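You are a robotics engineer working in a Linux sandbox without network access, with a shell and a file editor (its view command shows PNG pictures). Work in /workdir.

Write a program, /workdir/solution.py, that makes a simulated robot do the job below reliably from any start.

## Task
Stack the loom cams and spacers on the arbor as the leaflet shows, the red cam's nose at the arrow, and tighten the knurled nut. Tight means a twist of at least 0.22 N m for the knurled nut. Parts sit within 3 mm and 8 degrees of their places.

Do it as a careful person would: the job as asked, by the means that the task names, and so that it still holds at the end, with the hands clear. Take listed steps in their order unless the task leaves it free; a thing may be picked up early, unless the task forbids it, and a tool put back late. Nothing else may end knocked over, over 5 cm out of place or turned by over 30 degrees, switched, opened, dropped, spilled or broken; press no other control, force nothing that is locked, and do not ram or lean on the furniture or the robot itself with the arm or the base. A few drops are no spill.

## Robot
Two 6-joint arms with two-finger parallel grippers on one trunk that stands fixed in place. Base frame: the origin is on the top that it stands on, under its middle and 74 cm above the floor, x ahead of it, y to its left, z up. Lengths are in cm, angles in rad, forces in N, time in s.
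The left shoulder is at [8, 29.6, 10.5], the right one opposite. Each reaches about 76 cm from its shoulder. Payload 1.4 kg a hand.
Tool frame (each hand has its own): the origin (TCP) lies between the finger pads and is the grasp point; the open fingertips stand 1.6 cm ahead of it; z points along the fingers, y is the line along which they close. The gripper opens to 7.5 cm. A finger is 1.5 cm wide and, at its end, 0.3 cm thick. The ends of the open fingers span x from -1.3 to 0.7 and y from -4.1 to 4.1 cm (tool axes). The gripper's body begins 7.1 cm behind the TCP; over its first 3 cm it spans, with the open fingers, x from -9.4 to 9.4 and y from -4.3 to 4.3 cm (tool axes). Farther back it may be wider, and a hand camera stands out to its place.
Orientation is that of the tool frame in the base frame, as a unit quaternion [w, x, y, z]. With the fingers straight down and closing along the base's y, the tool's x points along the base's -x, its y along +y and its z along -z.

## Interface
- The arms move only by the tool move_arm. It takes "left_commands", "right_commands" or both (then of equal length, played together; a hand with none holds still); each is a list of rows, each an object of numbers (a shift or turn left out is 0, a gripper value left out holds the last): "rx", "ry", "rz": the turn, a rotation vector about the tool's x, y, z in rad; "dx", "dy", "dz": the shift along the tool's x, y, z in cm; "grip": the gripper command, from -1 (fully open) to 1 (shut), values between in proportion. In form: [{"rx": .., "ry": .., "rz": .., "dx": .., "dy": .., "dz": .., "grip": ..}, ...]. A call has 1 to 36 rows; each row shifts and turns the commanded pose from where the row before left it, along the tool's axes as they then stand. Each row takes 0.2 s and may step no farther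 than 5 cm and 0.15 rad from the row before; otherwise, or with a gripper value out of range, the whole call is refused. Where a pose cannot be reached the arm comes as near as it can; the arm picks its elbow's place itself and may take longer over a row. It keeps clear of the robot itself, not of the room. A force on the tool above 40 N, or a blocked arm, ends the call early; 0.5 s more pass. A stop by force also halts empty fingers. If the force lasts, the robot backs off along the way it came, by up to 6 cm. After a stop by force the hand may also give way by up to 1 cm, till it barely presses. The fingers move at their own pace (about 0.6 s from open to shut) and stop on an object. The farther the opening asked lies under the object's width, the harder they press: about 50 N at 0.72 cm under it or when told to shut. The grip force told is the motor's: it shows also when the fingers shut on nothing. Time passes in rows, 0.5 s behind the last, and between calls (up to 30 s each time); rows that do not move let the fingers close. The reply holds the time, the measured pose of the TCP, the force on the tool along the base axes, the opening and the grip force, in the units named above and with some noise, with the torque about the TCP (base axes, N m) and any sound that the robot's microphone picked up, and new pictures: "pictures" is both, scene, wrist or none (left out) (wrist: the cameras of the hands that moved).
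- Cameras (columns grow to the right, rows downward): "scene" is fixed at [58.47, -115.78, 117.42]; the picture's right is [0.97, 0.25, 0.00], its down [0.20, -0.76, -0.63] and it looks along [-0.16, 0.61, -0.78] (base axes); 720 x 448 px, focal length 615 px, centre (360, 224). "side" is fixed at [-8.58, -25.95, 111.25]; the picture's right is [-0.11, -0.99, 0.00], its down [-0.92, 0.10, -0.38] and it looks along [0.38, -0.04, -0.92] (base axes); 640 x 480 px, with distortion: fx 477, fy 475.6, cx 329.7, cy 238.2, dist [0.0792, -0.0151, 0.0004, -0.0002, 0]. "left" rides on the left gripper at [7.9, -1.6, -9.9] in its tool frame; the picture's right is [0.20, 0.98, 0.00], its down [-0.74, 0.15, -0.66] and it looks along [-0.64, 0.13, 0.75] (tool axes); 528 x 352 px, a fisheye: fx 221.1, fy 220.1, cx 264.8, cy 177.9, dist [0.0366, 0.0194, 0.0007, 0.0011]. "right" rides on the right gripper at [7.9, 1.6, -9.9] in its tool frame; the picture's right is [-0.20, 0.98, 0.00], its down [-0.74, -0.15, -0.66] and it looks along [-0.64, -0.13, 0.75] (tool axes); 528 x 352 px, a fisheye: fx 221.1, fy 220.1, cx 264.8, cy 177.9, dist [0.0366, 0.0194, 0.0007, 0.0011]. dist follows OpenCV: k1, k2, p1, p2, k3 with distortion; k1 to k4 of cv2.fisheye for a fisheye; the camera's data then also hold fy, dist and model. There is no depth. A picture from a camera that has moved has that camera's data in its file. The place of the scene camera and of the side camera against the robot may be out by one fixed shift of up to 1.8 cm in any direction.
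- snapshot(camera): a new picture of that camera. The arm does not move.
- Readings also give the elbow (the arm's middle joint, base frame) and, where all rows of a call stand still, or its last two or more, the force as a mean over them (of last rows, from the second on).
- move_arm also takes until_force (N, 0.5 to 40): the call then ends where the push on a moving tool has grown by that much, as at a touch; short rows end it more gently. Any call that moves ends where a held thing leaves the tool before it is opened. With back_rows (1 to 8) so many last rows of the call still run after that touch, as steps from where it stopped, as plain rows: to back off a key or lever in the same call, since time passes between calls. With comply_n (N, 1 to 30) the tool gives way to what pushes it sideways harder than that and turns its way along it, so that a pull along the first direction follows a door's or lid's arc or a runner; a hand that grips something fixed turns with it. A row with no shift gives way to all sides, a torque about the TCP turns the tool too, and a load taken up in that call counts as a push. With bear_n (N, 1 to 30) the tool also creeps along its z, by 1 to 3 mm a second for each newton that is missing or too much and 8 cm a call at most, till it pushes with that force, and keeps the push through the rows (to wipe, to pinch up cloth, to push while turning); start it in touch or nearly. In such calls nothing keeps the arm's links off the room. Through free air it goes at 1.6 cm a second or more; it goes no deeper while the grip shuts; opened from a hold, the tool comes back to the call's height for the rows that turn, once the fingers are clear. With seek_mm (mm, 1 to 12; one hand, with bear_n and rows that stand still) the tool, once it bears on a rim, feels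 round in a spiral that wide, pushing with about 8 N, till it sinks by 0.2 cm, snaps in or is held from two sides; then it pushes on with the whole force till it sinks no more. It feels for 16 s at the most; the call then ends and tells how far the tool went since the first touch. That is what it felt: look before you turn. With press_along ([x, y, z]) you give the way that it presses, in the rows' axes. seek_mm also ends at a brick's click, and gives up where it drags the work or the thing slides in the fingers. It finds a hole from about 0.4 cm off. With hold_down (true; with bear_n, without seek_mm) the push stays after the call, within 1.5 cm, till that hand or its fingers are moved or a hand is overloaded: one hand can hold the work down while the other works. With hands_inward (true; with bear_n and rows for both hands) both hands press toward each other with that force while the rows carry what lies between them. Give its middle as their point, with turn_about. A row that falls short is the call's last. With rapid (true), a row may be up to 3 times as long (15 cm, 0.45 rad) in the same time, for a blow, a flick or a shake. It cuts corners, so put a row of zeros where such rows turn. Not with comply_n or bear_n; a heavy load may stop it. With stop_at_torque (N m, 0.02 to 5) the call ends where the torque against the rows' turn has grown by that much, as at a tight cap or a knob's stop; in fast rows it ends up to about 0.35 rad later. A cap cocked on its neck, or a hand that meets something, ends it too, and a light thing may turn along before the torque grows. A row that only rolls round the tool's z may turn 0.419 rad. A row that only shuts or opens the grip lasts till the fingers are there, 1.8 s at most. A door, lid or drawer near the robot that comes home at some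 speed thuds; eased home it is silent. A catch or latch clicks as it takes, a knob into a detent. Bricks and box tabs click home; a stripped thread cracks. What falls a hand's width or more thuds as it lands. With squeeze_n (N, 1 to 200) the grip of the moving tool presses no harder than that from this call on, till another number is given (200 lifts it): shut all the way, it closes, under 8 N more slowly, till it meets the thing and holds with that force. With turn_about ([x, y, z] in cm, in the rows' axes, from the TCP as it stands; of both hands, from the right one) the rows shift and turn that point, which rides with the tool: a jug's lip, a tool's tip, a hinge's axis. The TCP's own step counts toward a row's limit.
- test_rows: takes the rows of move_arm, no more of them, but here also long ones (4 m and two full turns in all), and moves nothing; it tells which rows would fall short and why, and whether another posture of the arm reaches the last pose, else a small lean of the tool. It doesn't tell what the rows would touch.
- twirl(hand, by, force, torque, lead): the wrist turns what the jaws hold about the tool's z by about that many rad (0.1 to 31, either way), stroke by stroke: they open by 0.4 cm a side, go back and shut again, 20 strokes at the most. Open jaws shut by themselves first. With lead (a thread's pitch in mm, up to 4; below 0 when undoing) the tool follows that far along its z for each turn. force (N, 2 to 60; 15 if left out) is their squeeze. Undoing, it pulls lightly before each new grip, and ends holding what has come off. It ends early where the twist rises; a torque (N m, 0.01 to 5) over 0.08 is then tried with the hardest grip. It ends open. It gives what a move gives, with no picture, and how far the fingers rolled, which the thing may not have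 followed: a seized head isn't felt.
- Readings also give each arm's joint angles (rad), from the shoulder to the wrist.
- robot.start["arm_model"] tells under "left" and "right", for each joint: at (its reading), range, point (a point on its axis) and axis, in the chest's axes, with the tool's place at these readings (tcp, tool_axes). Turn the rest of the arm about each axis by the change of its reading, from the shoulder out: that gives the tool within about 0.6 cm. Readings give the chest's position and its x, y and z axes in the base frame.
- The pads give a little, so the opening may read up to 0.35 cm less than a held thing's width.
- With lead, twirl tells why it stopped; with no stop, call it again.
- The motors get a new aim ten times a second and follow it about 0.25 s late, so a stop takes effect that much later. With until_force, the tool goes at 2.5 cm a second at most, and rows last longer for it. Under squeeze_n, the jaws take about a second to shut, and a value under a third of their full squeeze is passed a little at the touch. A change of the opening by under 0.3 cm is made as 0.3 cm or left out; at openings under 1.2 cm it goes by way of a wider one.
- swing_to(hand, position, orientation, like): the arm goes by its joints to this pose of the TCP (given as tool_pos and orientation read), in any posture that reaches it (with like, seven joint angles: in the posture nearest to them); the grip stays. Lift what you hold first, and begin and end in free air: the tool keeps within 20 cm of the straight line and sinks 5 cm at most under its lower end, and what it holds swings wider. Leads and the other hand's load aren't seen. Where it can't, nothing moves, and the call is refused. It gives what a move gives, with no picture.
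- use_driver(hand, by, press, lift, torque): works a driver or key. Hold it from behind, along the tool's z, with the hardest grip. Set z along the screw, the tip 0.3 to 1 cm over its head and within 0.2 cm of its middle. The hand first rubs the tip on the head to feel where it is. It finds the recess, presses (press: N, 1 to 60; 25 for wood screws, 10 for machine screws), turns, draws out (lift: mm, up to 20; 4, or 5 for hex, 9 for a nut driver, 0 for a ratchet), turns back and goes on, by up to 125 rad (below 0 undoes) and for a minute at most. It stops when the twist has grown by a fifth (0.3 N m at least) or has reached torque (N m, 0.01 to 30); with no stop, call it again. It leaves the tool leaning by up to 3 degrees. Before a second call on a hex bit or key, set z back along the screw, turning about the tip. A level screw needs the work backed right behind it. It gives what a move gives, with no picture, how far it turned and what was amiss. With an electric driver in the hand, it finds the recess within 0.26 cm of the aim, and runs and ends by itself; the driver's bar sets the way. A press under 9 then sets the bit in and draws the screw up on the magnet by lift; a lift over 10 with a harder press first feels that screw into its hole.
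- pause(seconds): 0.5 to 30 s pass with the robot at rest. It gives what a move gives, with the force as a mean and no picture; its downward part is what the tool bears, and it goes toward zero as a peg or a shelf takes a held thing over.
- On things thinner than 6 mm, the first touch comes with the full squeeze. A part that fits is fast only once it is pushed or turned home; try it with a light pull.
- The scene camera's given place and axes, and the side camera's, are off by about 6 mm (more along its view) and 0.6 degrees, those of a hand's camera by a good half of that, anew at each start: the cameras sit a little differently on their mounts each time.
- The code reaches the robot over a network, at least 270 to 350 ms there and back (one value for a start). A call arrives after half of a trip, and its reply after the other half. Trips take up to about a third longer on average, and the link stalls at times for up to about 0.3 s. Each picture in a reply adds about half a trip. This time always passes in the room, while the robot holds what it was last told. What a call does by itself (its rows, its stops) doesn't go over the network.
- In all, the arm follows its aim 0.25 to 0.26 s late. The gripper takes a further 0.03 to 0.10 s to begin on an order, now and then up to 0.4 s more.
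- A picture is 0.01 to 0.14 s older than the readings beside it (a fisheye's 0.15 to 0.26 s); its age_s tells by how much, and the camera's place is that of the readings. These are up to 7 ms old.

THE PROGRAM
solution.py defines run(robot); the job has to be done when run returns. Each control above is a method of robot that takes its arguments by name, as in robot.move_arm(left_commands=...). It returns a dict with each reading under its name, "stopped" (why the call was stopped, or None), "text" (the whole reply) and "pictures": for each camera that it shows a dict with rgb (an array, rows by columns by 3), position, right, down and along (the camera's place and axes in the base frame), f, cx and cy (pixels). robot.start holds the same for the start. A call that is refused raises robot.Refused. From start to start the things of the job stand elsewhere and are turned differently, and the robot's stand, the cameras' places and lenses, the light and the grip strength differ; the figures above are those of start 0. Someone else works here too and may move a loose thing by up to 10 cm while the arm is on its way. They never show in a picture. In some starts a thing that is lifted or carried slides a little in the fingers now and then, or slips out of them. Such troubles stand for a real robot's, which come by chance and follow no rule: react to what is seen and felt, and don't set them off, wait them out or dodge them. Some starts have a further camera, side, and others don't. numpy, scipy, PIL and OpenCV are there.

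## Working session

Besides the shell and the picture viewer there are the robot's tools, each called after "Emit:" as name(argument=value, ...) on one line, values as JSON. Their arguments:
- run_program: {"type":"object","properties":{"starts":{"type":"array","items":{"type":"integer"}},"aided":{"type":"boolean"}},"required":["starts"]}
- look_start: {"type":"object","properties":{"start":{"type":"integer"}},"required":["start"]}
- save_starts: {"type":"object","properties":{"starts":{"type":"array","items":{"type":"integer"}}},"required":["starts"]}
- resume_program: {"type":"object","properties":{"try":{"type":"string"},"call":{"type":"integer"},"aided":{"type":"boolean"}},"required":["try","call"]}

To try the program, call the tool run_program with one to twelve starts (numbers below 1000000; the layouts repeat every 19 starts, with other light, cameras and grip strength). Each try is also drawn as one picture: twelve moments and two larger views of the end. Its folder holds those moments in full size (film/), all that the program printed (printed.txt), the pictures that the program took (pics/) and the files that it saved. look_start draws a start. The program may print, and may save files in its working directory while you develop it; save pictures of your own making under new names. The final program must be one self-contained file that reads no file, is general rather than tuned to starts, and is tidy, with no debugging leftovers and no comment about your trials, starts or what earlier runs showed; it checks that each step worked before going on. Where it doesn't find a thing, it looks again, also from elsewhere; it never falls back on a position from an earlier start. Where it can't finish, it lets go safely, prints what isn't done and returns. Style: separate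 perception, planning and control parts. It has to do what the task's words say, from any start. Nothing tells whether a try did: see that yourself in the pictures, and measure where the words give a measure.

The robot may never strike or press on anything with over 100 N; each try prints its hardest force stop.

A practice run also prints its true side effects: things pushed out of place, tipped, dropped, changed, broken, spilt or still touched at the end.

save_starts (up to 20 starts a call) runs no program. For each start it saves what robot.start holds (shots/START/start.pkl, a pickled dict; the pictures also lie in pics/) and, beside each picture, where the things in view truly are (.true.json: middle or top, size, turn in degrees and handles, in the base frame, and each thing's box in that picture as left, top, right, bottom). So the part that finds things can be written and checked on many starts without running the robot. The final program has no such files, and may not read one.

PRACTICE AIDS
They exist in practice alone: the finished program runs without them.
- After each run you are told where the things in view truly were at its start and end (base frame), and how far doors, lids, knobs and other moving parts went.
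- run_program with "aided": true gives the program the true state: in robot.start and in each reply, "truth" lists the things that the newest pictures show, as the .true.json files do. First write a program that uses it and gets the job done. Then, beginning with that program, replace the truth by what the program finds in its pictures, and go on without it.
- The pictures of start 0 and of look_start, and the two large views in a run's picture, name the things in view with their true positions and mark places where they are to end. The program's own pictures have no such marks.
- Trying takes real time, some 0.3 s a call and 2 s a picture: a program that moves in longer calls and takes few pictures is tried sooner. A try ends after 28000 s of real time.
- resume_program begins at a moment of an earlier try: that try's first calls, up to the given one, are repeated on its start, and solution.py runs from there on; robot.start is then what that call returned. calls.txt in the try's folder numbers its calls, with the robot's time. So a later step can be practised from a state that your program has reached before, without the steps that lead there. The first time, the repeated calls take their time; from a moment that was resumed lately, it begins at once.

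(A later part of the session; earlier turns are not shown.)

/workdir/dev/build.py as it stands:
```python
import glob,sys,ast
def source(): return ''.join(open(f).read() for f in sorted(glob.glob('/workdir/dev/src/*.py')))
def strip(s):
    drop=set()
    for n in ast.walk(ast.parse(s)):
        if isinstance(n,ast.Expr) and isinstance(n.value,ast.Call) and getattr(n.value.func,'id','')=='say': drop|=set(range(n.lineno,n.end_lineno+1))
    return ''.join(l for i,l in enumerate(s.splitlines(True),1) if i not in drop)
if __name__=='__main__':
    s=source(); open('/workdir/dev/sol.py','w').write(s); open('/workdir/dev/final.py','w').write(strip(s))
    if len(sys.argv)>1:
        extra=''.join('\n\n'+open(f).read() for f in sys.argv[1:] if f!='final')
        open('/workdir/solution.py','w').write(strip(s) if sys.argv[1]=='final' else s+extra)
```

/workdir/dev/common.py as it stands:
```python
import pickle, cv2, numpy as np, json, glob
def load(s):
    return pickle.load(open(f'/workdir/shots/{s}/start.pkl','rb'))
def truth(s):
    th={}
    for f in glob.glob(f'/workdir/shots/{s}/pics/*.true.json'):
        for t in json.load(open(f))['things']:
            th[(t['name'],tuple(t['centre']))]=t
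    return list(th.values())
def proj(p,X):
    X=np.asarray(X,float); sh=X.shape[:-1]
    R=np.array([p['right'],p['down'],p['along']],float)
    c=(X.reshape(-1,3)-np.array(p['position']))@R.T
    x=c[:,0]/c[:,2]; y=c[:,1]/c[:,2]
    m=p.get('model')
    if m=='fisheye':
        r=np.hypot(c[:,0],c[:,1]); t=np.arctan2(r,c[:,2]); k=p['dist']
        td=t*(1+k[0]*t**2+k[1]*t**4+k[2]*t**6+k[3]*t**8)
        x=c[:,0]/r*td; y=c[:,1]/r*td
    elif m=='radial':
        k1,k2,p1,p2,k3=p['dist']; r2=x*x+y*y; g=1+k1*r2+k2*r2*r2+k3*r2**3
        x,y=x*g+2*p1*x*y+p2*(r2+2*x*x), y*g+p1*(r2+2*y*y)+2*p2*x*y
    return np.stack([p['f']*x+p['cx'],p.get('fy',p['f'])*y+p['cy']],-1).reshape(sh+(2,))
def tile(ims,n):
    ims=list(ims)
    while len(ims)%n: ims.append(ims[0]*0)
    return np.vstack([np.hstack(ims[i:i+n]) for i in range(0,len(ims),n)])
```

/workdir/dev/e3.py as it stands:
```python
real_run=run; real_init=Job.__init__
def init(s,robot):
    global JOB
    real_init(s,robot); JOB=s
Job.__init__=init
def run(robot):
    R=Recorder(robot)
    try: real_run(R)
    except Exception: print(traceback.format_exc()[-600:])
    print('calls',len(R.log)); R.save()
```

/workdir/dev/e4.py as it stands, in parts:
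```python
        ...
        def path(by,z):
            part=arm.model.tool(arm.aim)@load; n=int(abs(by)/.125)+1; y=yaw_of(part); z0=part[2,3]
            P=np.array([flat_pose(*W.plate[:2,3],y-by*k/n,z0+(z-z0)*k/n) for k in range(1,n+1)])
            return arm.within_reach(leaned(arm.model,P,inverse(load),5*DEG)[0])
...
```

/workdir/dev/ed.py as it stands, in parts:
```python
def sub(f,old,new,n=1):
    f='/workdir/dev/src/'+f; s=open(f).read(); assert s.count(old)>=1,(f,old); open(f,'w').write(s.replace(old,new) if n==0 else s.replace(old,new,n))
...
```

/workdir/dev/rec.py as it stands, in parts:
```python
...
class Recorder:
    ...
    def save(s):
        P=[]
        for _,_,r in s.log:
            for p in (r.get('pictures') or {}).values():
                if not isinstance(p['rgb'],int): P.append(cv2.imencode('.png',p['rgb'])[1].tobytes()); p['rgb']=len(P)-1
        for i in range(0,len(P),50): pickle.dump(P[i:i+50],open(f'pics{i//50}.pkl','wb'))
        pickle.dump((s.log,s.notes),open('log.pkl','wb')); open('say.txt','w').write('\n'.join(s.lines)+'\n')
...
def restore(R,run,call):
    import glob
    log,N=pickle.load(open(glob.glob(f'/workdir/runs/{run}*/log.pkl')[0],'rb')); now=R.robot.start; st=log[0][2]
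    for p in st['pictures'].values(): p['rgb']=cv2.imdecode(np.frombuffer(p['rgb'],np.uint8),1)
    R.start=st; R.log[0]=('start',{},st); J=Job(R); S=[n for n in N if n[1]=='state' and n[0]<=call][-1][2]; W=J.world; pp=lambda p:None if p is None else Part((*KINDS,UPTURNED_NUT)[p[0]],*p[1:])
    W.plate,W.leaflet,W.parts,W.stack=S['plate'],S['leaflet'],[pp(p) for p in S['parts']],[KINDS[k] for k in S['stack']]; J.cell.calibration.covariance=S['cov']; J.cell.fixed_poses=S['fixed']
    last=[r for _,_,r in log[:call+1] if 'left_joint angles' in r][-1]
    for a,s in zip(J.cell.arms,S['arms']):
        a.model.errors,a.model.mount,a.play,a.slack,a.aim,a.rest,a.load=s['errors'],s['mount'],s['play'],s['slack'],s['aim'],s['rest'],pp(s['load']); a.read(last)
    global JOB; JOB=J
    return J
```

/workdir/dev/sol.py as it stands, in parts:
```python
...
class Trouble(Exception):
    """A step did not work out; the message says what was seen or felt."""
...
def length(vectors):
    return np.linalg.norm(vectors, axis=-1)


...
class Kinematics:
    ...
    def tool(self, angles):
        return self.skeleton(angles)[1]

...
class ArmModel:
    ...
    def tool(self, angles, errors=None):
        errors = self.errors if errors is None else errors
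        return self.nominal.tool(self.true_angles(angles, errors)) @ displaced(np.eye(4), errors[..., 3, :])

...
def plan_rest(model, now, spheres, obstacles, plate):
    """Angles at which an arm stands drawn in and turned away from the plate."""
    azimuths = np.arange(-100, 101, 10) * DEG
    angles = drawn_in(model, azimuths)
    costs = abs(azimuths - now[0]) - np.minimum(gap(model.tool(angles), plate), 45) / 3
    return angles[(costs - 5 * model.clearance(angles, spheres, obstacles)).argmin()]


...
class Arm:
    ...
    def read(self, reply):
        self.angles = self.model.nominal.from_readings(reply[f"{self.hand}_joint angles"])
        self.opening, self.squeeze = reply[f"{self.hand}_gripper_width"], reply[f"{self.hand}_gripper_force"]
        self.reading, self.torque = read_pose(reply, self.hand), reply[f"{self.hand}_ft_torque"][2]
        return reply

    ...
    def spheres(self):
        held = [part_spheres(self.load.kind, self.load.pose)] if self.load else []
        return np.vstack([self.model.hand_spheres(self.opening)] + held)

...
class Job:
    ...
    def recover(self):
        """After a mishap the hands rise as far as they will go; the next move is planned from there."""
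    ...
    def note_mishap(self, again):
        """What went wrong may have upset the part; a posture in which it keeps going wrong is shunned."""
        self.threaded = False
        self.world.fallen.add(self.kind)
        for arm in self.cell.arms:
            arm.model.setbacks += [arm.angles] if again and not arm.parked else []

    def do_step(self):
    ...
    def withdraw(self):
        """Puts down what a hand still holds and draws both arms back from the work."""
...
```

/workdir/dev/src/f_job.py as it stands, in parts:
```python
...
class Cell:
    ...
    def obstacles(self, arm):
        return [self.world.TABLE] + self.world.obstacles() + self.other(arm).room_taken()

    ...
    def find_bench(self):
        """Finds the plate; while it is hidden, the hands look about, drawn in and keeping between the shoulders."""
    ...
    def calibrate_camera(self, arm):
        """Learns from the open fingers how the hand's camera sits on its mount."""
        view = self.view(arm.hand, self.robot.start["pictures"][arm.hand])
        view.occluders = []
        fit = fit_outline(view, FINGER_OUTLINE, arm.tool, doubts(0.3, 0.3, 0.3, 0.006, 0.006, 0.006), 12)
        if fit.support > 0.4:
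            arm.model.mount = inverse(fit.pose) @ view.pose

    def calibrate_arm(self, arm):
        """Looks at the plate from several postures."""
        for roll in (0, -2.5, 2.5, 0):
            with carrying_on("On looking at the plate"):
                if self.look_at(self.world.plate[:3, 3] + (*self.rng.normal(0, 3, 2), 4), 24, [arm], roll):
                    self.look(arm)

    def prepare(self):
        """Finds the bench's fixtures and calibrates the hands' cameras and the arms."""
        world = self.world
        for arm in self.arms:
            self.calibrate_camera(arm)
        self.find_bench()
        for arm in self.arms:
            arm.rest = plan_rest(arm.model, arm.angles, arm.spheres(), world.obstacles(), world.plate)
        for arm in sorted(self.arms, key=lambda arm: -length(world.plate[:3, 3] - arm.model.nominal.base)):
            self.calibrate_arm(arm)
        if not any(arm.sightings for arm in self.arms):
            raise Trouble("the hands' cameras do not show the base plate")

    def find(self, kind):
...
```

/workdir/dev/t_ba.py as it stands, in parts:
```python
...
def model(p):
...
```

View /workdir/runs/037_start57013/film/10_339s.png

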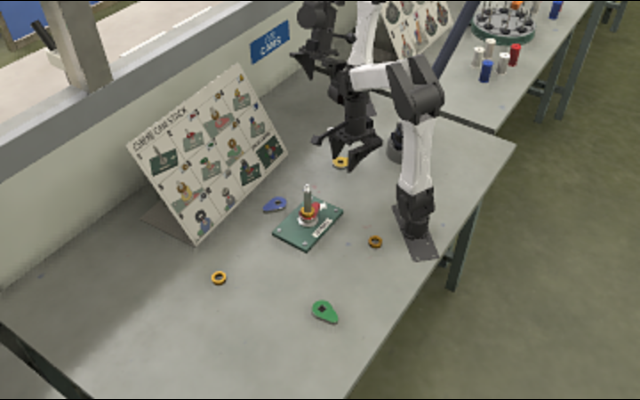

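```bash
cd /workdir; export OMP_NUM_THREADS=1 OPENBLAS_NUM_THREADS=1; python - <<'E'
import sys; sys.path.insert(0,'/workdir/dev')
from ed import sub
sub('f_job.py','''    def prepare(self):
        """Finds the bench's fixtures and calibrates the hands' cameras and the arms."""
        world = self.world
        for arm in self.arms:
            self.calibrate_camera(arm)
        self.find_bench()
        for arm in self.arms:
            arm.rest = plan_rest(arm.model, arm.angles, arm.spheres(), world.obstacles(), world.plate)
        for arm in sorted(self.arms, key=lambda arm: -length(world.plate[:3, 3] - arm.model.nominal.base)):
            self.calibrate_arm(arm)
        if not any(arm.sightings for arm in self.arms):
            raise Trouble("the hands' cameras do not show the base plate")
''','''    def choose_rests(self):
        for arm in self.arms:
            near = arm.angles if arm.rest is None else arm.rest
            arm.rest = plan_rest(arm.model, near, arm.spheres(), self.world.obstacles(), self.world.plate)

    def prepare(self):
        """Finds the bench's fixtures and calibrates the hands' cameras and the arms."""
        for arm in self.arms:
            self.calibrate_camera(arm)
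        self.find_bench()
        self.choose_rests()
        for arm in sorted(self.arms, key=lambda arm: -length(self.world.plate[:3, 3] - arm.model.nominal.base)):
            self.calibrate_arm(arm)
        if not any(arm.sightings for arm in self.arms):
            raise Trouble("the hands' cameras do not show the base plate")
        self.choose_rests()  # the leaflet's place is known better by now
''')
E
python dev/build.py; python dev/lint.py; grep -n "" runs/038_start57013/say.txt | sed -n 28,60p | cut -c1-200; tail -5 runs/038_start57013/calls.txt; cat dev/e10.py
```

```text
once: ['__add__']
undefined: {'refusal', 'trouble'}
2080 lines; 0 long []
28:68 t200 sight spacer 0.77 1.00 [-0.01 -0.1   0.47 -0.52  0.89 -0.  ] 0.09
29:70 t203 sight spacer 0.77 1.00 [ 0.    0.03 -0.12  0.45  0.06 -0.  ] -0.03
30:70 t203 miss 1.80 [0.03 0.12 0.1 ]
31:72 t205 sight spacer 0.75 1.00 [ 0.   -0.    0.02  0.36  0.34 -0.  ] -0.01
32:72 t205 miss 0 [0.03 0.08 0.1 ]
33:73 t207 grip 3.28 60.40
34:75 t210 load 0.86 True [-0.02 -0.   -0.06 -1.12 -0.73  0.  ] [ -4.98  -8.6    4.52   0.33  -1.42 135.85]
35:77 t217 load 0.81 True [-0.02  0.   -0.07 -0.73 -0.69  0.  ] [ -0.45  -0.35  15.8    0.43   1.63 120.38]
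36:80 t221 load 0.81 True [-0.01  0.01 -0.06  0.12  0.03 -0.  ] [  0.18   0.07  14.29  -0.93   0.96 119.86]
37:80 t221 centre 14.45 [ 0.08  0.17  0.16 -0.59 -0.94  0.  ] lean 1.11
38:83 t224 load 0.79 True [-0.01 -0.   -0.06 -0.06 -0.17  0.  ] [  0.02   0.08  14.56   0.37  -0.91 119.82]
39:83 t224 centre 14.45 [-0.04  0.07 -0.11  0.66  0.48  0.  ] lean 0.81
40:84 t227 down 13.20 0 0.28
41:87 t230 load 0.81 True [-0.   -0.04  0.    0.31 -0.2   0.  ] [ -0.15  -0.02  12.42  -0.09   0.76 120.04]
42:87 t230 centre 12.60 [-0.09 -0.12  0.18 -0.59 -0.22  0.  ] lean 0.63
43:90 t233 load 0.73 True [-0.    0.01 -0.07 -0.06 -0.22  0.  ] [  0.13  -0.08  12.57  -0.38  -0.43 119.91]
44:90 t233 centre 12.60 [ 0.15  0.03  0.03  0.42 -0.22 -0.  ] lean 0.48
45:93 t236 load 0.73 True [-0.01  0.01 -0.08 -0.13 -0.09  0.  ] [  0.09  -0.03  12.53  -0.61  -0.15 119.97]
46:93 t236 centre 12.60 [ 0.09  0.04  0.07  0.24 -0.46 -0.  ] lean 0.52
47:94 t239 down 11.10 0 0.19
48:95 t241 down 10.20 0 -0.00
49:96 t244 down 7.20 0 -0.08
50:97 t247 down 4.20 0 -0.01
51:98 t247 load 0.61 True [ 0.01 -0.01 -0.05  0.5   0.37 -0.  ] [  0.04   0.02   4.2   -0.55   1.16 120.18]
52:104 t256 placed True 0.79 0.75 [-0.01  0.   -0.13  0.66  0.25  0.  ]
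53:106 t265 plan yellow cam [19.91  0.94  0.03] 0.37 False left 0.00 None
54:109 t279 TROUBLE the left arm stopped short: out of reach
55:115 t304 plan yellow cam [19.69  0.99 -0.09] 0.05 False right 0.00 [17.27  8.23]
56:119 t318 sight yellow cam 1.00 1.00 [ 0.01 -0.09  0.22 -0.14  0.1   0.23] 0.12
57:121 t321 sight yellow cam 1.00 1.00 [ 0.01  0.03 -0.03 -0.07  0.17  0.01] 0.09
58:121 t321 miss 1.80 [-0.01 -0.05 -0.38]
59:123 t324 sight yellow cam 1.00 1.00 [-0.02 -0.   -0.01 -0.08  0.24 -0.06] 0.08
60:123 t324 miss 0 [ 0.01 -0.03  0.03]
169 427.9 s move_arm
170 428.3 s snapshot
171 430.0 s move_arm
172 438.3 s move_arm
173 442.2 s move_arm
real_run=run; real_init=Job.__init__; real_step=Job.do_step
def init(s,robot):
    global JOB
    real_init(s,robot); JOB=s
Job.__init__=init
def do_step(J):
    if J.step>=3: raise Trouble('test over')
    real_step(J)
Job.do_step=do_step; Job.MOST_MOVES=6
def run(robot):
    R=Recorder(robot)
    try: real_run(R)
    except Exception: print(traceback.format_exc()[-600:])
    print('calls',len(R.log)); R.save()
```

```bash
cd /workdir; export OMP_NUM_THREADS=1 OPENBLAS_NUM_THREADS=1; python - <<'E'
s=open('dev/rec.py').read()
s=s.replace("""    for p in st['pictures'].values(): p['rgb']=cv2.imdecode(np.frombuffer(p['rgb'],np.uint8),1)
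""","""    P=pickle.load(open(glob.glob(f'/workdir/runs/{run}*/pics0.pkl')[0],'rb'))
    for p in st['pictures'].values(): p['rgb']=cv2.imdecode(np.frombuffer(P[p['rgb']],np.uint8),1)
""")
open('dev/rec.py','w').write(s)
E
cat > dev/e11.py <<'E'
def run(robot):
    R=Recorder(robot)
    try:
        J=restore(R,'038_start57013',109); J.world.leaflet_trust=1.7
        for a in J.cell.arms:
            a.read(robot.start); a.aim,a.slack,a.command,a.sightings=a.angles,np.zeros(6),a.reading,4
            print(a.hand,a.angles,a.rest,a.tool[:3,3])
        J.note_mishap(False); J.recover()
        while J.step<4: J.do_step()
        print('steps',J.step); J.withdraw()
    except Exception: print(traceback.format_exc()[-900:])
    print('calls',len(R.log)); R.save()
E
python dev/build.py dev/rec.py dev/e11.py; python -c "import solution"
```

```text
(no output)
```

Emit:
resume_program(try="037_start57013", call=110)

```text
start 57013: the program ran to its end; ended at 557 s after 114 calls; force stops 0; side effects: none; picture: runs/039_start57013/film.png
truly, at the start (base frame, cm): loom cam middle [47.8, 27.1, 0.6], turned -5.0 degrees; cam spacer middle [29.9, 32.4, 0.6], turned 68.0 degrees; loom cam middle [18.1, 1.5, 0.6], turned 168.0 degrees; cam spacer middle [56.1, 36.5, 0.6], turned 153.0 degrees; loom cam middle [33.2, 50.7, 0.6], turned 125.0 degrees; cam spacer middle [17.0, 32.4, 0.6], turned 152.0 degrees; loom cam middle [40.2, 15.0, 0.6], turned 24.0 degrees; thrust collar middle [-0.5, 13.8, 0.5], turned -28.0 degrees; knurled nut middle [18.8, -12.8, 0.9], turned -132.0 degrees; cam leaflet middle [54.5, 3.4, 13.3], turned -131.0 degrees
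truly, at the end (base frame, cm): loom cam middle [31.6, 21.9, 3.6], turned -135.0 degrees; cam spacer middle [32.4, 22.8, 4.8], turned 172.0 degrees; loom cam middle [33.2, 21.9, 6.0], turned -45.0 degrees; cam spacer middle [56.1, 36.5, 0.6], turned 153.0 degrees; loom cam middle [33.2, 50.7, 0.6], turned 125.0 degrees; cam spacer middle [32.4, 22.7, 7.2], turned -155.0 degrees; loom cam middle [40.2, 15.0, 0.6], turned 24.0 degrees; thrust collar middle [-0.5, 13.8, 0.5], turned -28.0 degrees; knurled nut middle [18.8, -12.8, 0.9], turned -132.0 degrees; cam leaflet middle [54.5, 3.4, 13.3], turned -131.0 degrees
left [-1.16  0.14  1.73  1.41  0.01  1.62] [ 1.75 -0.25  1.43  1.52 -0.   -0.  ] [20.69  5.88  5.09]
right [ 0.87 -0.25  1.44  1.51 -0.01  0.  ] [ 0.87 -0.25  1.43  1.52 -0.   -0.  ] [ 22.2  -11.54  21.24]
On lifting a hand clear: the left arm stopped short: out of reach.
On lifting a hand clear: the left arm stopped short: out of reach.
On lifting a hand clear: the left arm stopped short: out of reach.
On lifting a hand clear: the left arm stopped short: out of reach.
steps 4
calls 115
```

```bash
cd /workdir; export OMP_NUM_THREADS=1 OPENBLAS_NUM_THREADS=1; cp -r dev/src dev/src_040; python dev/build.py dev/rec.py dev/e3.py; python -c "import solution"
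```

```text
(no output)
```

Emit:
run_program(starts=[95013,95032,95051,95006,95025,95003,95022,95000,95019,95007,95001,95008])

```text
start 95013: the program ran to its end; ended at 1104 s after 526 calls; force stops 0; side effects: none; picture: runs/040_start95013/film.png
truly, at the start (base frame, cm): loom cam middle [47.8, 27.1, 0.6], turned -5.0 degrees; cam spacer middle [29.9, 32.4, 0.6], turned 68.0 degrees; loom cam middle [18.1, 1.5, 0.6], turned 168.0 degrees; cam spacer middle [56.1, 36.5, 0.6], turned 153.0 degrees; loom cam middle [33.2, 50.7, 0.6], turned 125.0 degrees; cam spacer middle [17.0, 32.4, 0.6], turned 152.0 degrees; loom cam middle [40.2, 15.0, 0.6], turned 24.0 degrees; thrust collar middle [-0.5, 13.8, 0.5], turned -28.0 degrees; knurled nut middle [18.8, -12.8, 0.9], turned -132.0 degrees; cam leaflet middle [54.5, 3.4, 13.3], turned -131.0 degrees
truly, at the end (base frame, cm): loom cam middle [31.5, 21.9, 3.6], turned -135.0 degrees; cam spacer middle [32.4, 22.8, 4.8], turned 52.0 degrees; loom cam middle [33.2, 21.9, 6.0], turned -47.0 degrees; cam spacer middle [32.4, 22.8, 9.6], turned 138.0 degrees; loom cam middle [33.3, 23.6, 8.4], turned 45.0 degrees; cam spacer middle [32.4, 22.7, 7.2], turned -163.0 degrees; loom cam middle [31.6, 23.7, 10.8], turned 134.0 degrees; thrust collar middle [32.3, 22.7, 11.9], turned 106.0 degrees; knurled nut middle [32.4, 22.8, 13.3], turned -112.0 degrees; cam leaflet middle [54.5, 3.4, 13.3], turned -131.0 degrees
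Done: all parts are seated on the arbor, and the nut took 0.41 N m.
calls 527

start 95032: the program ran to its end; ended at 1242 s after 558 calls; force stops 0; side effects: none; picture: runs/040_start95032/film.png
truly, at the start (base frame, cm): loom cam middle [47.8, 27.1, 0.6], turned -5.0 degrees; cam spacer middle [29.9, 32.4, 0.6], turned 68.0 degrees; loom cam middle [18.1, 1.5, 0.6], turned 168.0 degrees; cam spacer middle [56.1, 36.5, 0.6], turned 153.0 degrees; loom cam middle [33.2, 50.7, 0.6], turned 125.0 degrees; cam spacer middle [17.0, 32.4, 0.6], turned 152.0 degrees; loom cam middle [40.2, 15.0, 0.6], turned 24.0 degrees; thrust collar middle [-0.5, 13.8, 0.5], turned -28.0 degrees; knurled nut middle [18.8, -12.8, 0.9], turned -132.0 degrees; cam leaflet middle [54.5, 3.4, 13.3], turned -131.0 degrees
truly, at the end (base frame, cm): loom cam middle [31.6, 21.9, 3.6], turned -135.0 degrees; cam spacer middle [32.4, 22.7, 4.8], turned 173.0 degrees; loom cam middle [33.2, 22.0, 6.0], turned -45.0 degrees; cam spacer middle [32.4, 22.7, 9.6], turned 137.0 degrees; loom cam middle [33.2, 23.6, 8.4], turned 45.0 degrees; cam spacer middle [32.3, 22.7, 7.2], turned -163.0 degrees; loom cam middle [31.5, 23.6, 10.8], turned 136.0 degrees; thrust collar middle [32.4, 22.7, 11.9], turned 106.0 degrees; knurled nut middle [32.4, 22.8, 13.3], turned -13.0 degrees; cam leaflet middle [54.5, 3.4, 13.3], turned -131.0 degrees
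Step 3: the yellow cam is not where it was seen.
Step 3: the left arm stopped short: stopped in row 31 (left hand): the held thing left the tool; the commanded pose is now the measured one.
Done: all parts are seated on the arbor, and the nut took 0.45 N m.
calls 559

start 95051: the program ran to its end; ended at 1304 s after 621 calls; force stops 0; side effects: none; picture: runs/040_start95051/film.png
truly, at the start (base frame, cm): loom cam middle [47.8, 27.1, 0.6], turned -5.0 degrees; cam spacer middle [29.9, 32.4, 0.6], turned 68.0 degrees; loom cam middle [18.1, 1.5, 0.6], turned 168.0 degrees; cam spacer middle [56.1, 36.5, 0.6], turned 153.0 degrees; loom cam middle [33.2, 50.7, 0.6], turned 125.0 degrees; cam spacer middle [17.0, 32.4, 0.6], turned 152.0 degrees; loom cam middle [40.2, 15.0, 0.6], turned 24.0 degrees; thrust collar middle [-0.5, 13.8, 0.5], turned -28.0 degrees; knurled nut middle [18.8, -12.8, 0.9], turned -132.0 degrees; cam leaflet middle [54.5, 3.4, 13.3], turned -131.0 degrees
truly, at the end (base frame, cm): loom cam middle [31.6, 22.0, 3.6], turned -135.0 degrees; cam spacer middle [32.4, 22.7, 4.8], turned 51.0 degrees; loom cam middle [33.2, 21.9, 6.0], turned -45.0 degrees; cam spacer middle [32.4, 22.8, 7.2], turned 137.0 degrees; loom cam middle [33.2, 23.6, 8.4], turned 45.0 degrees; cam spacer middle [32.4, 22.7, 9.6], turned -164.0 degrees; loom cam middle [31.5, 23.6, 10.8], turned 135.0 degrees; thrust collar middle [32.4, 22.7, 11.9], turned 107.0 degrees; knurled nut middle [32.4, 22.8, 13.3], turned 2.0 degrees; cam leaflet middle [54.5, 3.4, 13.3], turned -131.0 degrees
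Step 9: the left arm stopped short: stopped in row 14 (left hand): the held thing left the tool; the commanded pose is now the measured one.
Step 9: the right arm stopped short: stopped in row 9 (right hand): the held thing left the tool; the commanded pose is now the measured one.
Done: all parts are seated on the arbor, and the nut took 0.36 N m.
calls 622

start 95006: the program ran to its end; ended at 1134 s after 563 calls; force stops 0; side effects: none; picture: runs/040_start95006/film.png
truly, at the start (base frame, cm): loom cam middle [45.9, 28.2, 0.6], turned -161.0 degrees; cam spacer middle [32.2, 35.9, 0.6], turned -102.0 degrees; loom cam middle [6.4, 13.1, 0.6], turned -85.0 degrees; cam spacer middle [60.3, 32.3, 0.6], turned -121.0 degrees; loom cam middle [44.1, 43.8, 0.6], turned -168.0 degrees; cam spacer middle [15.6, 31.6, 0.6], turned 102.0 degrees; loom cam middle [37.3, 8.6, 0.6], turned 65.0 degrees; thrust collar middle [6.0, -10.7, 0.5], turned 131.0 degrees; knurled nut middle [17.4, 3.4, 0.9], turned 118.0 degrees; cam leaflet middle [50.5, -3.7, 13.3], turned -138.0 degrees
truly, at the end (base frame, cm): loom cam middle [31.5, 21.9, 3.6], turned -135.0 degrees; cam spacer middle [32.4, 22.8, 4.8], turned -80.0 degrees; loom cam middle [33.2, 21.9, 6.0], turned -45.0 degrees; cam spacer middle [32.4, 22.8, 7.2], turned -137.0 degrees; loom cam middle [33.2, 23.6, 8.4], turned 45.0 degrees; cam spacer middle [32.3, 22.8, 9.6], turned 129.0 degrees; loom cam middle [31.5, 23.6, 10.8], turned 135.0 degrees; thrust collar middle [32.3, 22.7, 11.9], turned 20.0 degrees; knurled nut middle [32.4, 22.8, 13.3], turned -50.0 degrees; cam leaflet middle [50.5, -3.7, 13.3], turned -138.0 degrees
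Step 4: the left arm stopped short: stopped in row 8 (left hand): the held thing left the tool; the commanded pose is now the measured one.
Step 6: the left arm stopped short: out of reach.
Done: all parts are seated on the arbor, and the nut took 0.44 N m.
calls 564

start 95025: the program ran to its end; ended at 1173 s after 536 calls; force stops 0; side effects: none; picture: runs/040_start95025/film.png
truly, at the start (base frame, cm): loom cam middle [45.9, 28.2, 0.6], turned -161.0 degrees; cam spacer middle [32.2, 35.9, 0.6], turned -102.0 degrees; loom cam middle [6.4, 13.1, 0.6], turned -85.0 degrees; cam spacer middle [60.3, 32.3, 0.6], turned -121.0 degrees; loom cam middle [44.1, 43.8, 0.6], turned -168.0 degrees; cam spacer middle [15.6, 31.6, 0.6], turned 102.0 degrees; loom cam middle [37.3, 8.6, 0.6], turned 65.0 degrees; thrust collar middle [6.0, -10.7, 0.5], turned 131.0 degrees; knurled nut middle [17.4, 3.4, 0.9], turned 118.0 degrees; cam leaflet middle [50.5, -3.7, 13.3], turned -138.0 degrees
truly, at the end (base frame, cm): loom cam middle [31.5, 21.9, 3.6], turned -135.0 degrees; cam spacer middle [32.4, 22.8, 4.8], turned -88.0 degrees; loom cam middle [33.3, 21.9, 6.0], turned -44.0 degrees; cam spacer middle [32.4, 22.7, 9.6], turned -137.0 degrees; loom cam middle [33.2, 23.6, 8.4], turned 45.0 degrees; cam spacer middle [32.3, 22.8, 7.2], turned 157.0 degrees; loom cam middle [31.5, 23.6, 10.8], turned 135.0 degrees; thrust collar middle [32.3, 22.8, 11.9], turned 15.0 degrees; knurled nut middle [32.4, 22.8, 13.3], turned -56.0 degrees; cam leaflet middle [50.5, -3.7, 13.3], turned -138.0 degrees
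Step 7: the blue cam is not where it was seen.
Step 8: there is no free way for the left arm.
Done: all parts are seated on the arbor, and the nut took 0.45 N m.
calls 537

start 95003: the program ran to its end; ended at 1184 s after 571 calls; force stops 0; side effects: none; picture: runs/040_start95003/film.png
truly, at the start (base frame, cm): loom cam middle [47.5, 24.0, 0.6], turned 19.0 degrees; cam spacer middle [25.4, 42.2, 0.6], turned -144.0 degrees; loom cam middle [20.7, -9.9, 0.6], turned -125.0 degrees; cam spacer middle [47.5, 40.3, 0.6], turned 166.0 degrees; loom cam middle [44.1, 55.8, 0.6], turned -123.0 degrees; cam spacer middle [29.6, 9.1, 0.6], turned 140.0 degrees; loom cam middle [23.2, 14.4, 0.6], turned 50.0 degrees; thrust collar middle [26.0, 31.2, 0.5], turned -166.0 degrees; knurled nut middle [23.2, -22.0, 0.9], turned -33.0 degrees
truly, at the end (base frame, cm): loom cam middle [31.6, 21.9, 3.6], turned -135.0 degrees; cam spacer middle [32.4, 22.7, 7.2], turned -100.0 degrees; loom cam middle [33.2, 21.9, 6.0], turned -45.0 degrees; cam spacer middle [32.3, 22.7, 9.6], turned 121.0 degrees; loom cam middle [33.3, 23.6, 8.4], turned 44.0 degrees; cam spacer middle [32.3, 22.7, 4.8], turned 95.0 degrees; loom cam middle [31.5, 23.7, 10.8], turned 135.0 degrees; thrust collar middle [32.4, 22.7, 11.9], turned 179.0 degrees; knurled nut middle [32.4, 22.8, 13.3], turned 94.0 degrees
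Done: all parts are seated on the arbor, and the nut took 0.46 N m.
calls 572

start 95022: the program ran to its end; ended at 1227 s after 574 calls; force stops 0; side effects: none; picture: runs/040_start95022/film.png
truly, at the start (base frame, cm): loom cam middle [47.5, 24.0, 0.6], turned 19.0 degrees; cam spacer middle [25.4, 42.2, 0.6], turned -144.0 degrees; loom cam middle [20.7, -9.9, 0.6], turned -125.0 degrees; cam spacer middle [47.5, 40.3, 0.6], turned 166.0 degrees; loom cam middle [44.1, 55.8, 0.6], turned -123.0 degrees; cam spacer middle [29.6, 9.1, 0.6], turned 140.0 degrees; loom cam middle [23.2, 14.4, 0.6], turned 50.0 degrees; thrust collar middle [26.0, 31.2, 0.5], turned -166.0 degrees; knurled nut middle [23.2, -22.0, 0.9], turned -33.0 degrees
truly, at the end (base frame, cm): loom cam middle [31.5, 21.9, 3.6], turned -136.0 degrees; cam spacer middle [32.4, 22.7, 7.2], turned -109.0 degrees; loom cam middle [33.2, 22.0, 6.0], turned -45.0 degrees; cam spacer middle [32.4, 22.7, 9.6], turned 131.0 degrees; loom cam middle [33.3, 23.6, 8.4], turned 45.0 degrees; cam spacer middle [32.4, 22.7, 4.8], turned 135.0 degrees; loom cam middle [31.6, 23.6, 10.8], turned 135.0 degrees; thrust collar middle [32.4, 22.7, 11.9], turned -171.0 degrees; knurled nut middle [32.4, 22.8, 13.3], turned 63.0 degrees
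Step 8: the left arm stopped short: stopped in row 7 (left hand): the held thing left the tool; the commanded pose is now the measured one.
Done: all parts are seated on the arbor, and the nut took 0.37 N m.
calls 575

start 95000: the program ran to its end; ended at 1343 s after 639 calls; force stops 0; side effects: none; picture: runs/040_start95000/film.png
truly, at the start (base frame, cm): loom cam middle [31.9, -8.1, 0.6], turned 159.0 degrees; cam spacer middle [14.4, -23.7, 0.6], turned -11.0 degrees; loom cam middle [41.2, -61.2, 0.6], turned -150.0 degrees; cam spacer middle [30.6, 6.9, 0.6], turned 32.0 degrees; loom cam middle [15.4, -8.0, 0.6], turned -93.0 degrees; cam spacer middle [27.5, -41.7, 0.6], turned -22.0 degrees; loom cam middle [52.4, -32.3, 0.6], turned 149.0 degrees; thrust collar middle [67.6, -38.6, 0.5], turned -156.0 degrees; knurled nut middle [62.8, -45.4, 0.9], turned 67.0 degrees; cam leaflet middle [61.1, -5.9, 13.3], turned -41.0 degrees
truly, at the end (base frame, cm): loom cam middle [34.6, -25.0, 3.6], turned -45.0 degrees; loom cam middle [34.6, -23.3, 6.0], turned 45.0 degrees; cam spacer middle [33.7, -24.2, 9.6], turned -34.0 degrees; loom cam middle [33.0, -23.3, 8.4], turned 135.0 degrees; cam spacer middle [33.8, -24.1, 7.2], turned -18.0 degrees; loom cam middle [32.9, -25.0, 10.8], turned -135.0 degrees; thrust collar middle [33.8, -24.1, 11.9], turned -72.0 degrees; knurled nut middle [33.8, -24.2, 13.3], turned -174.0 degrees
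Step 8: the right hand does not get to the thrust collar.
Done: all parts are seated on the arbor, and the nut took 0.35 N m.
calls 640

start 95019: the program ran to its end; ended at 1241 s after 596 calls; force stops 0; side effects: none; picture: runs/040_start95019/film.png
truly, at the start (base frame, cm): loom cam middle [31.9, -8.1, 0.6], turned 159.0 degrees; cam spacer middle [14.4, -23.7, 0.6], turned -11.0 degrees; loom cam middle [41.2, -61.2, 0.6], turned -150.0 degrees; cam spacer middle [30.6, 6.9, 0.6], turned 32.0 degrees; loom cam middle [15.4, -8.0, 0.6], turned -93.0 degrees; cam spacer middle [27.5, -41.7, 0.6], turned -22.0 degrees; loom cam middle [52.4, -32.3, 0.6], turned 149.0 degrees; thrust collar middle [67.6, -38.6, 0.5], turned -156.0 degrees; knurled nut middle [62.8, -45.4, 0.9], turned 67.0 degrees; cam leaflet middle [61.1, -5.9, 13.3], turned -41.0 degrees
truly, at the end (base frame, cm): loom cam middle [34.6, -25.0, 3.6], turned -46.0 degrees; cam spacer middle [33.8, -24.2, 7.2], turned -97.0 degrees; loom cam middle [34.6, -23.3, 6.0], turned 45.0 degrees; cam spacer middle [33.8, -24.2, 9.6], turned -2.0 degrees; loom cam middle [33.0, -23.4, 8.4], turned 136.0 degrees; cam spacer middle [33.8, -24.1, 4.8], turned -129.0 degrees; loom cam middle [33.0, -25.0, 10.8], turned -135.0 degrees; thrust collar middle [33.7, -24.3, 11.9], turned 148.0 degrees; knurled nut middle [33.8, -24.2, 13.3], turned 0.0 degrees; fabric microscope focus knob middle [72.6, 28.5, 28.0], turned to 0.9 degrees (shut 0.0, open 280.0)
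truly, parts that move: fabric microscope focus knob turns from 0 (shut) to 280 (open) degrees: 0.9 at the start, 0.9 to 0.9 on the way, 0.9 at the end
Step 6: the right arm stopped short: stopped in row 9 (right hand): the held thing left the tool; the commanded pose is now the measured one.
Done: all parts are seated on the arbor, and the nut took 0.40 N m.
calls 597

start 95007: the program ran to its end; ended at 1181 s after 552 calls; force stops 0; side effects: none; picture: runs/040_start95007/film.png
truly, at the start (base frame, cm): loom cam middle [29.3, 35.3, 0.6], turned -41.0 degrees; cam spacer middle [18.1, 36.6, 0.6], turned -113.0 degrees; loom cam middle [20.8, -8.6, 0.6], turned 113.0 degrees; cam spacer middle [40.8, 46.0, 0.6], turned -14.0 degrees; loom cam middle [14.3, 47.8, 0.6], turned 33.0 degrees; cam spacer middle [14.1, -0.5, 0.6], turned -143.0 degrees; loom cam middle [28.8, 1.1, 0.6], turned 90.0 degrees; thrust collar middle [22.6, -26.4, 0.5], turned 92.0 degrees; knurled nut middle [13.2, -19.9, 0.9], turned -159.0 degrees; cam leaflet middle [54.9, 18.0, 13.3], turned -88.0 degrees
truly, at the end (base frame, cm): loom cam middle [21.8, 12.8, 3.6], turned -90.0 degrees; cam spacer middle [21.8, 14.1, 7.2], turned -71.0 degrees; loom cam middle [23.0, 14.0, 6.0], turned 0.0 degrees; cam spacer middle [21.8, 14.0, 9.6], turned -93.0 degrees; loom cam middle [21.8, 15.2, 8.4], turned 90.0 degrees; cam spacer middle [21.9, 14.0, 4.8], turned 49.0 degrees; loom cam middle [20.6, 14.0, 10.8], turned -180.0 degrees; thrust collar middle [21.8, 14.0, 11.9], turned -36.0 degrees; knurled nut middle [21.8, 14.0, 13.3], turned -108.0 degrees
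Done: all parts are seated on the arbor, and the nut took 0.45 N m.
calls 553

start 95001: the program ran to its end; ended at 1326 s after 595 calls; force stops 0; side effects: none; picture: runs/040_start95001/film.png
truly, at the start (base frame, cm): loom cam middle [25.7, 24.8, 0.6], turned -15.0 degrees; cam spacer middle [17.6, 27.0, 0.6], turned -36.0 degrees; loom cam middle [9.2, -8.9, 0.6], turned 89.0 degrees; cam spacer middle [33.6, 45.1, 0.6], turned 157.0 degrees; loom cam middle [23.1, 51.7, 0.6], turned -130.0 degrees; cam spacer middle [4.6, 8.3, 0.6], turned 155.0 degrees; loom cam middle [24.4, -0.9, 0.6], turned 77.0 degrees; thrust collar middle [33.1, 4.4, 0.5], turned -1.0 degrees; knurled nut middle [37.1, -11.2, 0.9], turned 157.0 degrees; cam leaflet middle [54.6, 15.2, 13.3], turned -95.0 degrees
truly, at the end (base frame, cm): loom cam middle [21.8, 12.8, 3.6], turned -92.0 degrees; cam spacer middle [21.8, 14.1, 4.8], turned 4.0 degrees; loom cam middle [23.0, 14.0, 6.0], turned 0.0 degrees; cam spacer middle [21.8, 14.1, 9.6], turned -161.0 degrees; loom cam middle [21.8, 15.2, 8.4], turned 90.0 degrees; cam spacer middle [21.7, 14.0, 7.2], turned -123.0 degrees; loom cam middle [20.6, 14.0, 10.8], turned 180.0 degrees; thrust collar middle [21.7, 14.0, 11.9], turned 168.0 degrees; knurled nut middle [21.8, 14.0, 13.3], turned -144.0 degrees
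Step 8: the left arm stopped short: stopped in row 9 (left hand): the held thing left the tool; the commanded pose is now the measured one.
Step 8: the left arm stopped short: stopped in row 6 (left hand): the held thing left the tool; the commanded pose is now the measured one.
Done: all parts are seated on the arbor, and the nut took 0.37 N m.
calls 596

start 95008: the program ran to its end; ended at 1203 s after 553 calls; force stops 0; side effects: none; picture: runs/040_start95008/film.png
truly, at the start (base frame, cm): loom cam middle [34.0, 39.2, 0.6], turned -105.0 degrees; cam spacer middle [24.4, 33.6, 0.6], turned -119.0 degrees; loom cam middle [8.5, -13.4, 0.6], turned 7.0 degrees; cam spacer middle [37.7, 53.6, 0.6], turned -133.0 degrees; loom cam middle [12.9, 50.1, 0.6], turned -63.0 degrees; cam spacer middle [22.7, 7.2, 0.6], turned -135.0 degrees; loom cam middle [42.1, 9.4, 0.6], turned 129.0 degrees; thrust collar middle [37.6, -10.2, 0.5], turned 153.0 degrees; knurled nut middle [28.9, -14.9, 0.9], turned -61.0 degrees; cam leaflet middle [59.9, 24.6, 13.3], turned -93.0 degrees
truly, at the end (base frame, cm): loom cam middle [26.8, 17.8, 3.6], turned -90.0 degrees; loom cam middle [28.0, 19.0, 6.0], turned 0.0 degrees; cam spacer middle [26.8, 19.0, 9.6], turned 178.0 degrees; loom cam middle [26.8, 20.2, 8.4], turned 90.0 degrees; cam spacer middle [26.7, 19.0, 4.8], turned 46.0 degrees; loom cam middle [25.6, 19.0, 10.8], turned 180.0 degrees; thrust collar middle [26.8, 19.0, 11.9], turned -58.0 degrees; knurled nut middle [26.8, 19.0, 13.3], turned -145.0 degrees
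Done: all parts are seated on the arbor, and the nut took 0.39 N m.
calls 554
```

```bash
cd /workdir; export OMP_NUM_THREADS=1 OPENBLAS_NUM_THREADS=1; diff -rq dev/src dev/src_040; ls runs | tail -13; cat dev/endpics.py; for r in 95006 95025 95000; do echo == $r; grep -n -B4 -A3 -E "TROUBLE.*(out of reach|no free way|does not get)" runs/040_start$r/say.txt | cut -c1-170; done; python dev/endpics.py 040
```

```text
039_start57013
040_start95000
040_start95001
040_start95003
040_start95006
040_start95007
040_start95008
040_start95013
040_start95019
040_start95022
040_start95025
040_start95032
040_start95051
import sys,glob,cv2,numpy as np
rows=[]
for d in sorted(glob.glob(f'/workdir/runs/{sys.argv[1]}_start*')):
    F=sorted(glob.glob(d+'/film/*.png')); a,b=(cv2.imread(f) for f in (F[0],F[-1]))
    ga,gb=(cv2.cvtColor(x,cv2.COLOR_BGR2GRAY) for x in (a,b))
    im=cv2.resize(np.dstack([gb,gb,ga]),(480,300),interpolation=cv2.INTER_AREA); cv2.putText(im,d.split('start')[1],(4,16),0,.55,(0,255,255),2); rows.append(im)
while len(rows)%4: rows.append(0*rows[0])
cv2.imwrite('/workdir/v/ends.png',np.vstack([np.hstack(rows[i:i+4]) for i in range(0,len(rows),4)]))
== 95006
132-229 t489 load 0.62 True [-0.08 -0.    0.04  0.    0.41 -0.57] [  0.04   0.03   7.75  -0.56   0.76 179.34]
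133-234 t497 placed True 0.87 0.85 [ 0.02 -0.06 -0.07  0.29  0.1  -0.29]
134-237 t508 plan spacer [17.4  32.73  1.7 ] 90.00 False
135-244 t523 miss 0.10 [0.07 0.07 0.12]
136:245 t528 TROUBLE the left arm stopped short: out of reach
137-250 t540 plan spacer [16.49 32.57 -0.36] 0.72 False left 12.00 None
138-253 t547 sight spacer 0.96 1.00 [ 0.1  -0.08  0.43  0.09 -0.66 -0.  ] 0.07
139-255 t549 sight spacer 0.85 1.00 [ 0.03 -0.   -0.04  0.4  -0.1  -0.  ] 0.03
== 95025
170-292 t638 down 10.20 0 0.11
171-293 t638 load 0.87 True [ 0.01  0.01  0.05 -0.34  0.57  0.03] [ -0.02   0.02  10.38  -0.31  -0.35 -89.7 ]
172-297 t643 placed True 0.98 0.86 [-0.   -0.01 -0.05 -0.23 -0.57  0.15]
173-301 t662 plan thrust collar [  5.16 -10.35   0.44] 0.49 False left 0.00 None
174:303 t670 TROUBLE there is no free way for the left arm
175-305 t687 plan thrust collar [  5.21 -10.33   0.54] 0.28 False left 0.00 None
176-311 t723 sight thrust collar 0.96 1.00 [-0.19  0.02 -0.13  0.06  0.19  0.  ] 0.41
177-313 t725 sight thrust collar 0.90 1.00 [ 0.08 -0.12 -0.03 -0.02  0.   -0.  ] 0.38
== 95000
172-322 t745 sight thrust collar 0.96 1.00 [ 0.07  0.11  0.14 -0.06 -0.37 -0.  ] -0.09
173-322 t745 miss 0 [0.01 0.17 0.37]
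174-324 t746 sight thrust collar 0.94 1.00 [-0.04 -0.04  0.01 -0.12 -0.35 -0.  ] -0.08
175-324 t746 miss 0 [0.03 0.16 0.37]
176:324 t746 TROUBLE the right hand does not get to the thrust collar
177-329 t756 plan thrust collar [ 68.29 -39.58   0.  ] 0.65 False right -42.00 [ 46.89 -44.35]
178-332 t768 sight thrust collar 0.98 1.00 [ 0.08  0.24 -0.38 -0.76 -0.33  0.  ] -0.38
179-336 t773 sight thrust collar 0.98 1.00 [ 0.02  0.16  0.27 -0.28 -0.17 -0.  ] -0.11
```

View /workdir/v/ends.png

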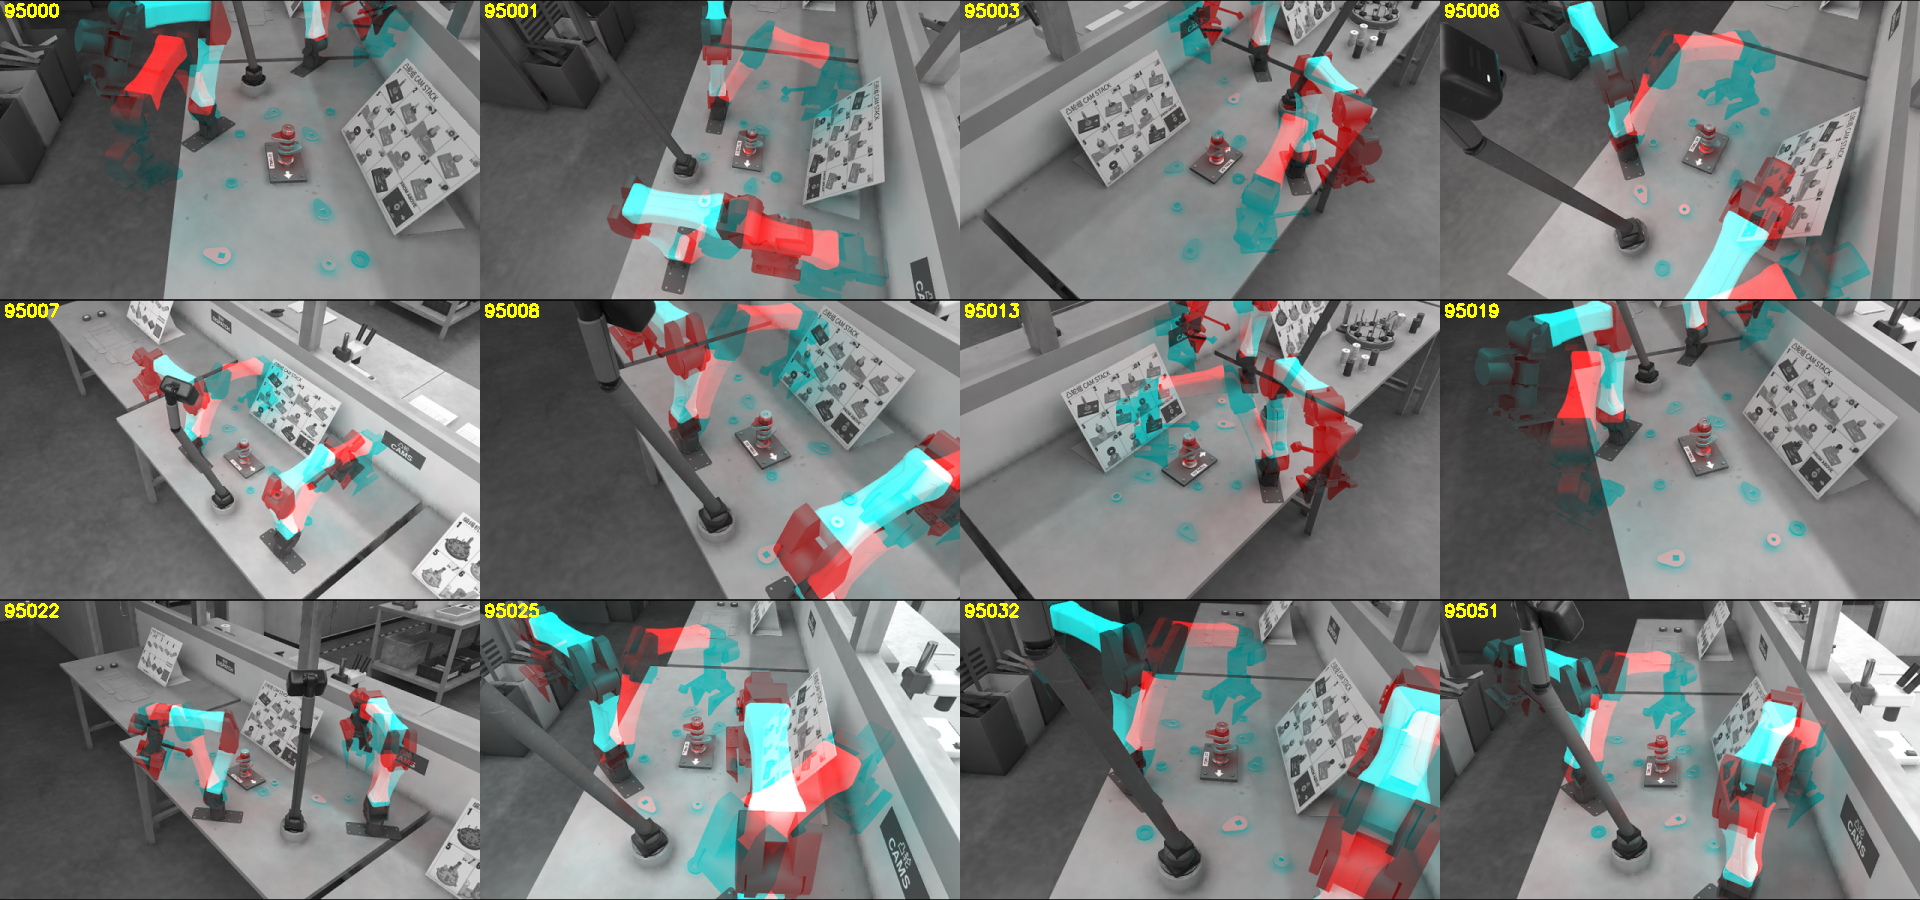

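```bash
cd /workdir/dev; export OMP_NUM_THREADS=1 OPENBLAS_NUM_THREADS=1; python - <<'E'
from off import *
log,N=pickle.load(open('/workdir/runs/040_start95006/log.pkl','rb'))
print(log[245][2]['text'][:700]); print(log[245][2]['left_joint angles'])
E
grep -h " tight " /workdir/runs/040_*/say.txt | cut -c1-140
```

```text
t: 527.8
left_tool_pos: [16.6, 31.93, 4.16]
left_orientation: [0.006, 0.449, 0.893, -0.02]
left_force: [2.6, 1.7, 0.8]
left_ft_torque: [0.08, -0.05, -0.1]
left_gripper_width: 0.0
left_gripper_force: 39.7
left_joint angles: [0.068, -0.529, 0.0, 2.539, 1.136, 1.529, -0.866]
left_elbow: [-5.32, 30.81, 33.3]
left hand out of reach, approached as far as the arm can: row 19 (row 19: the arm would meet the robot's body; short by 0.3 cm and 0.0 rad)
right_tool_pos: [25.2, -14.06, 21.21]
right_orientation: [0.192, -0.332, 0.922, 0.064]
right_force: [0.7, 1.0, -0.3]
right_ft_torque: [0.0, 0.01, 0.01]
right_gripper_width: 7.5
right_gripper_force: 0.1
right_joint angles: [0.7, -0.234, 0.0, 1.686, 1.283,
[0.068, -0.529, 0.0, 2.539, 1.136, 1.529, -0.866]
633 t1326 tight 38.12 [0.07 0.08 0.08 0.1  0.09 0.1  0.12 0.23 0.31 0.43] 0.08
589 t1305 tight 38.12 [0.07 0.04 0.08 0.05 0.05 0.08 0.12 0.22 0.28 0.44] 0.07
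565 t1165 tight 38.38 [0.09 0.08 0.04 0.09 0.14 0.25 0.3  0.33 0.4  0.54] 0.08
557 t1119 tight 38.25 [0.09 0.11 0.07 0.05 0.18 0.22 0.27 0.36 0.42 0.52] 0.08
546 t1161 tight 38.25 [0.07 0.06 0.04 0.02 0.08 0.13 0.22 0.3  0.39 0.52] 0.07
547 t1184 tight 38.25 [0.08 0.09 0.07 0.06 0.08 0.12 0.24 0.32 0.4  0.46] 0.07
520 t1088 tight 38.25 [0.1  0.1  0.08 0.07 0.09 0.09 0.14 0.25 0.32 0.49] 0.08
590 t1222 tight 38.25 [0.08 0.09 0.07 0.1  0.12 0.1  0.2  0.28 0.39 0.48] 0.08
568 t1208 tight 38.12 [0.13 0.11 0.14 0.04 0.07 0.06 0.14 0.27 0.33 0.45] 0.08
530 t1157 tight 38.25 [0.1  0.08 0.07 0.08 0.07 0.06 0.14 0.24 0.39 0.53] 0.08
552 t1224 tight 38.38 [0.1  0.09 0.04 0.07 0.12 0.08 0.16 0.36 0.42 0.53] 0.08
615 t1286 tight 38.00 [0.05 0.06 0.09 0.08 0.08 0.22 0.21 0.27 0.37 0.44] 0.08
```

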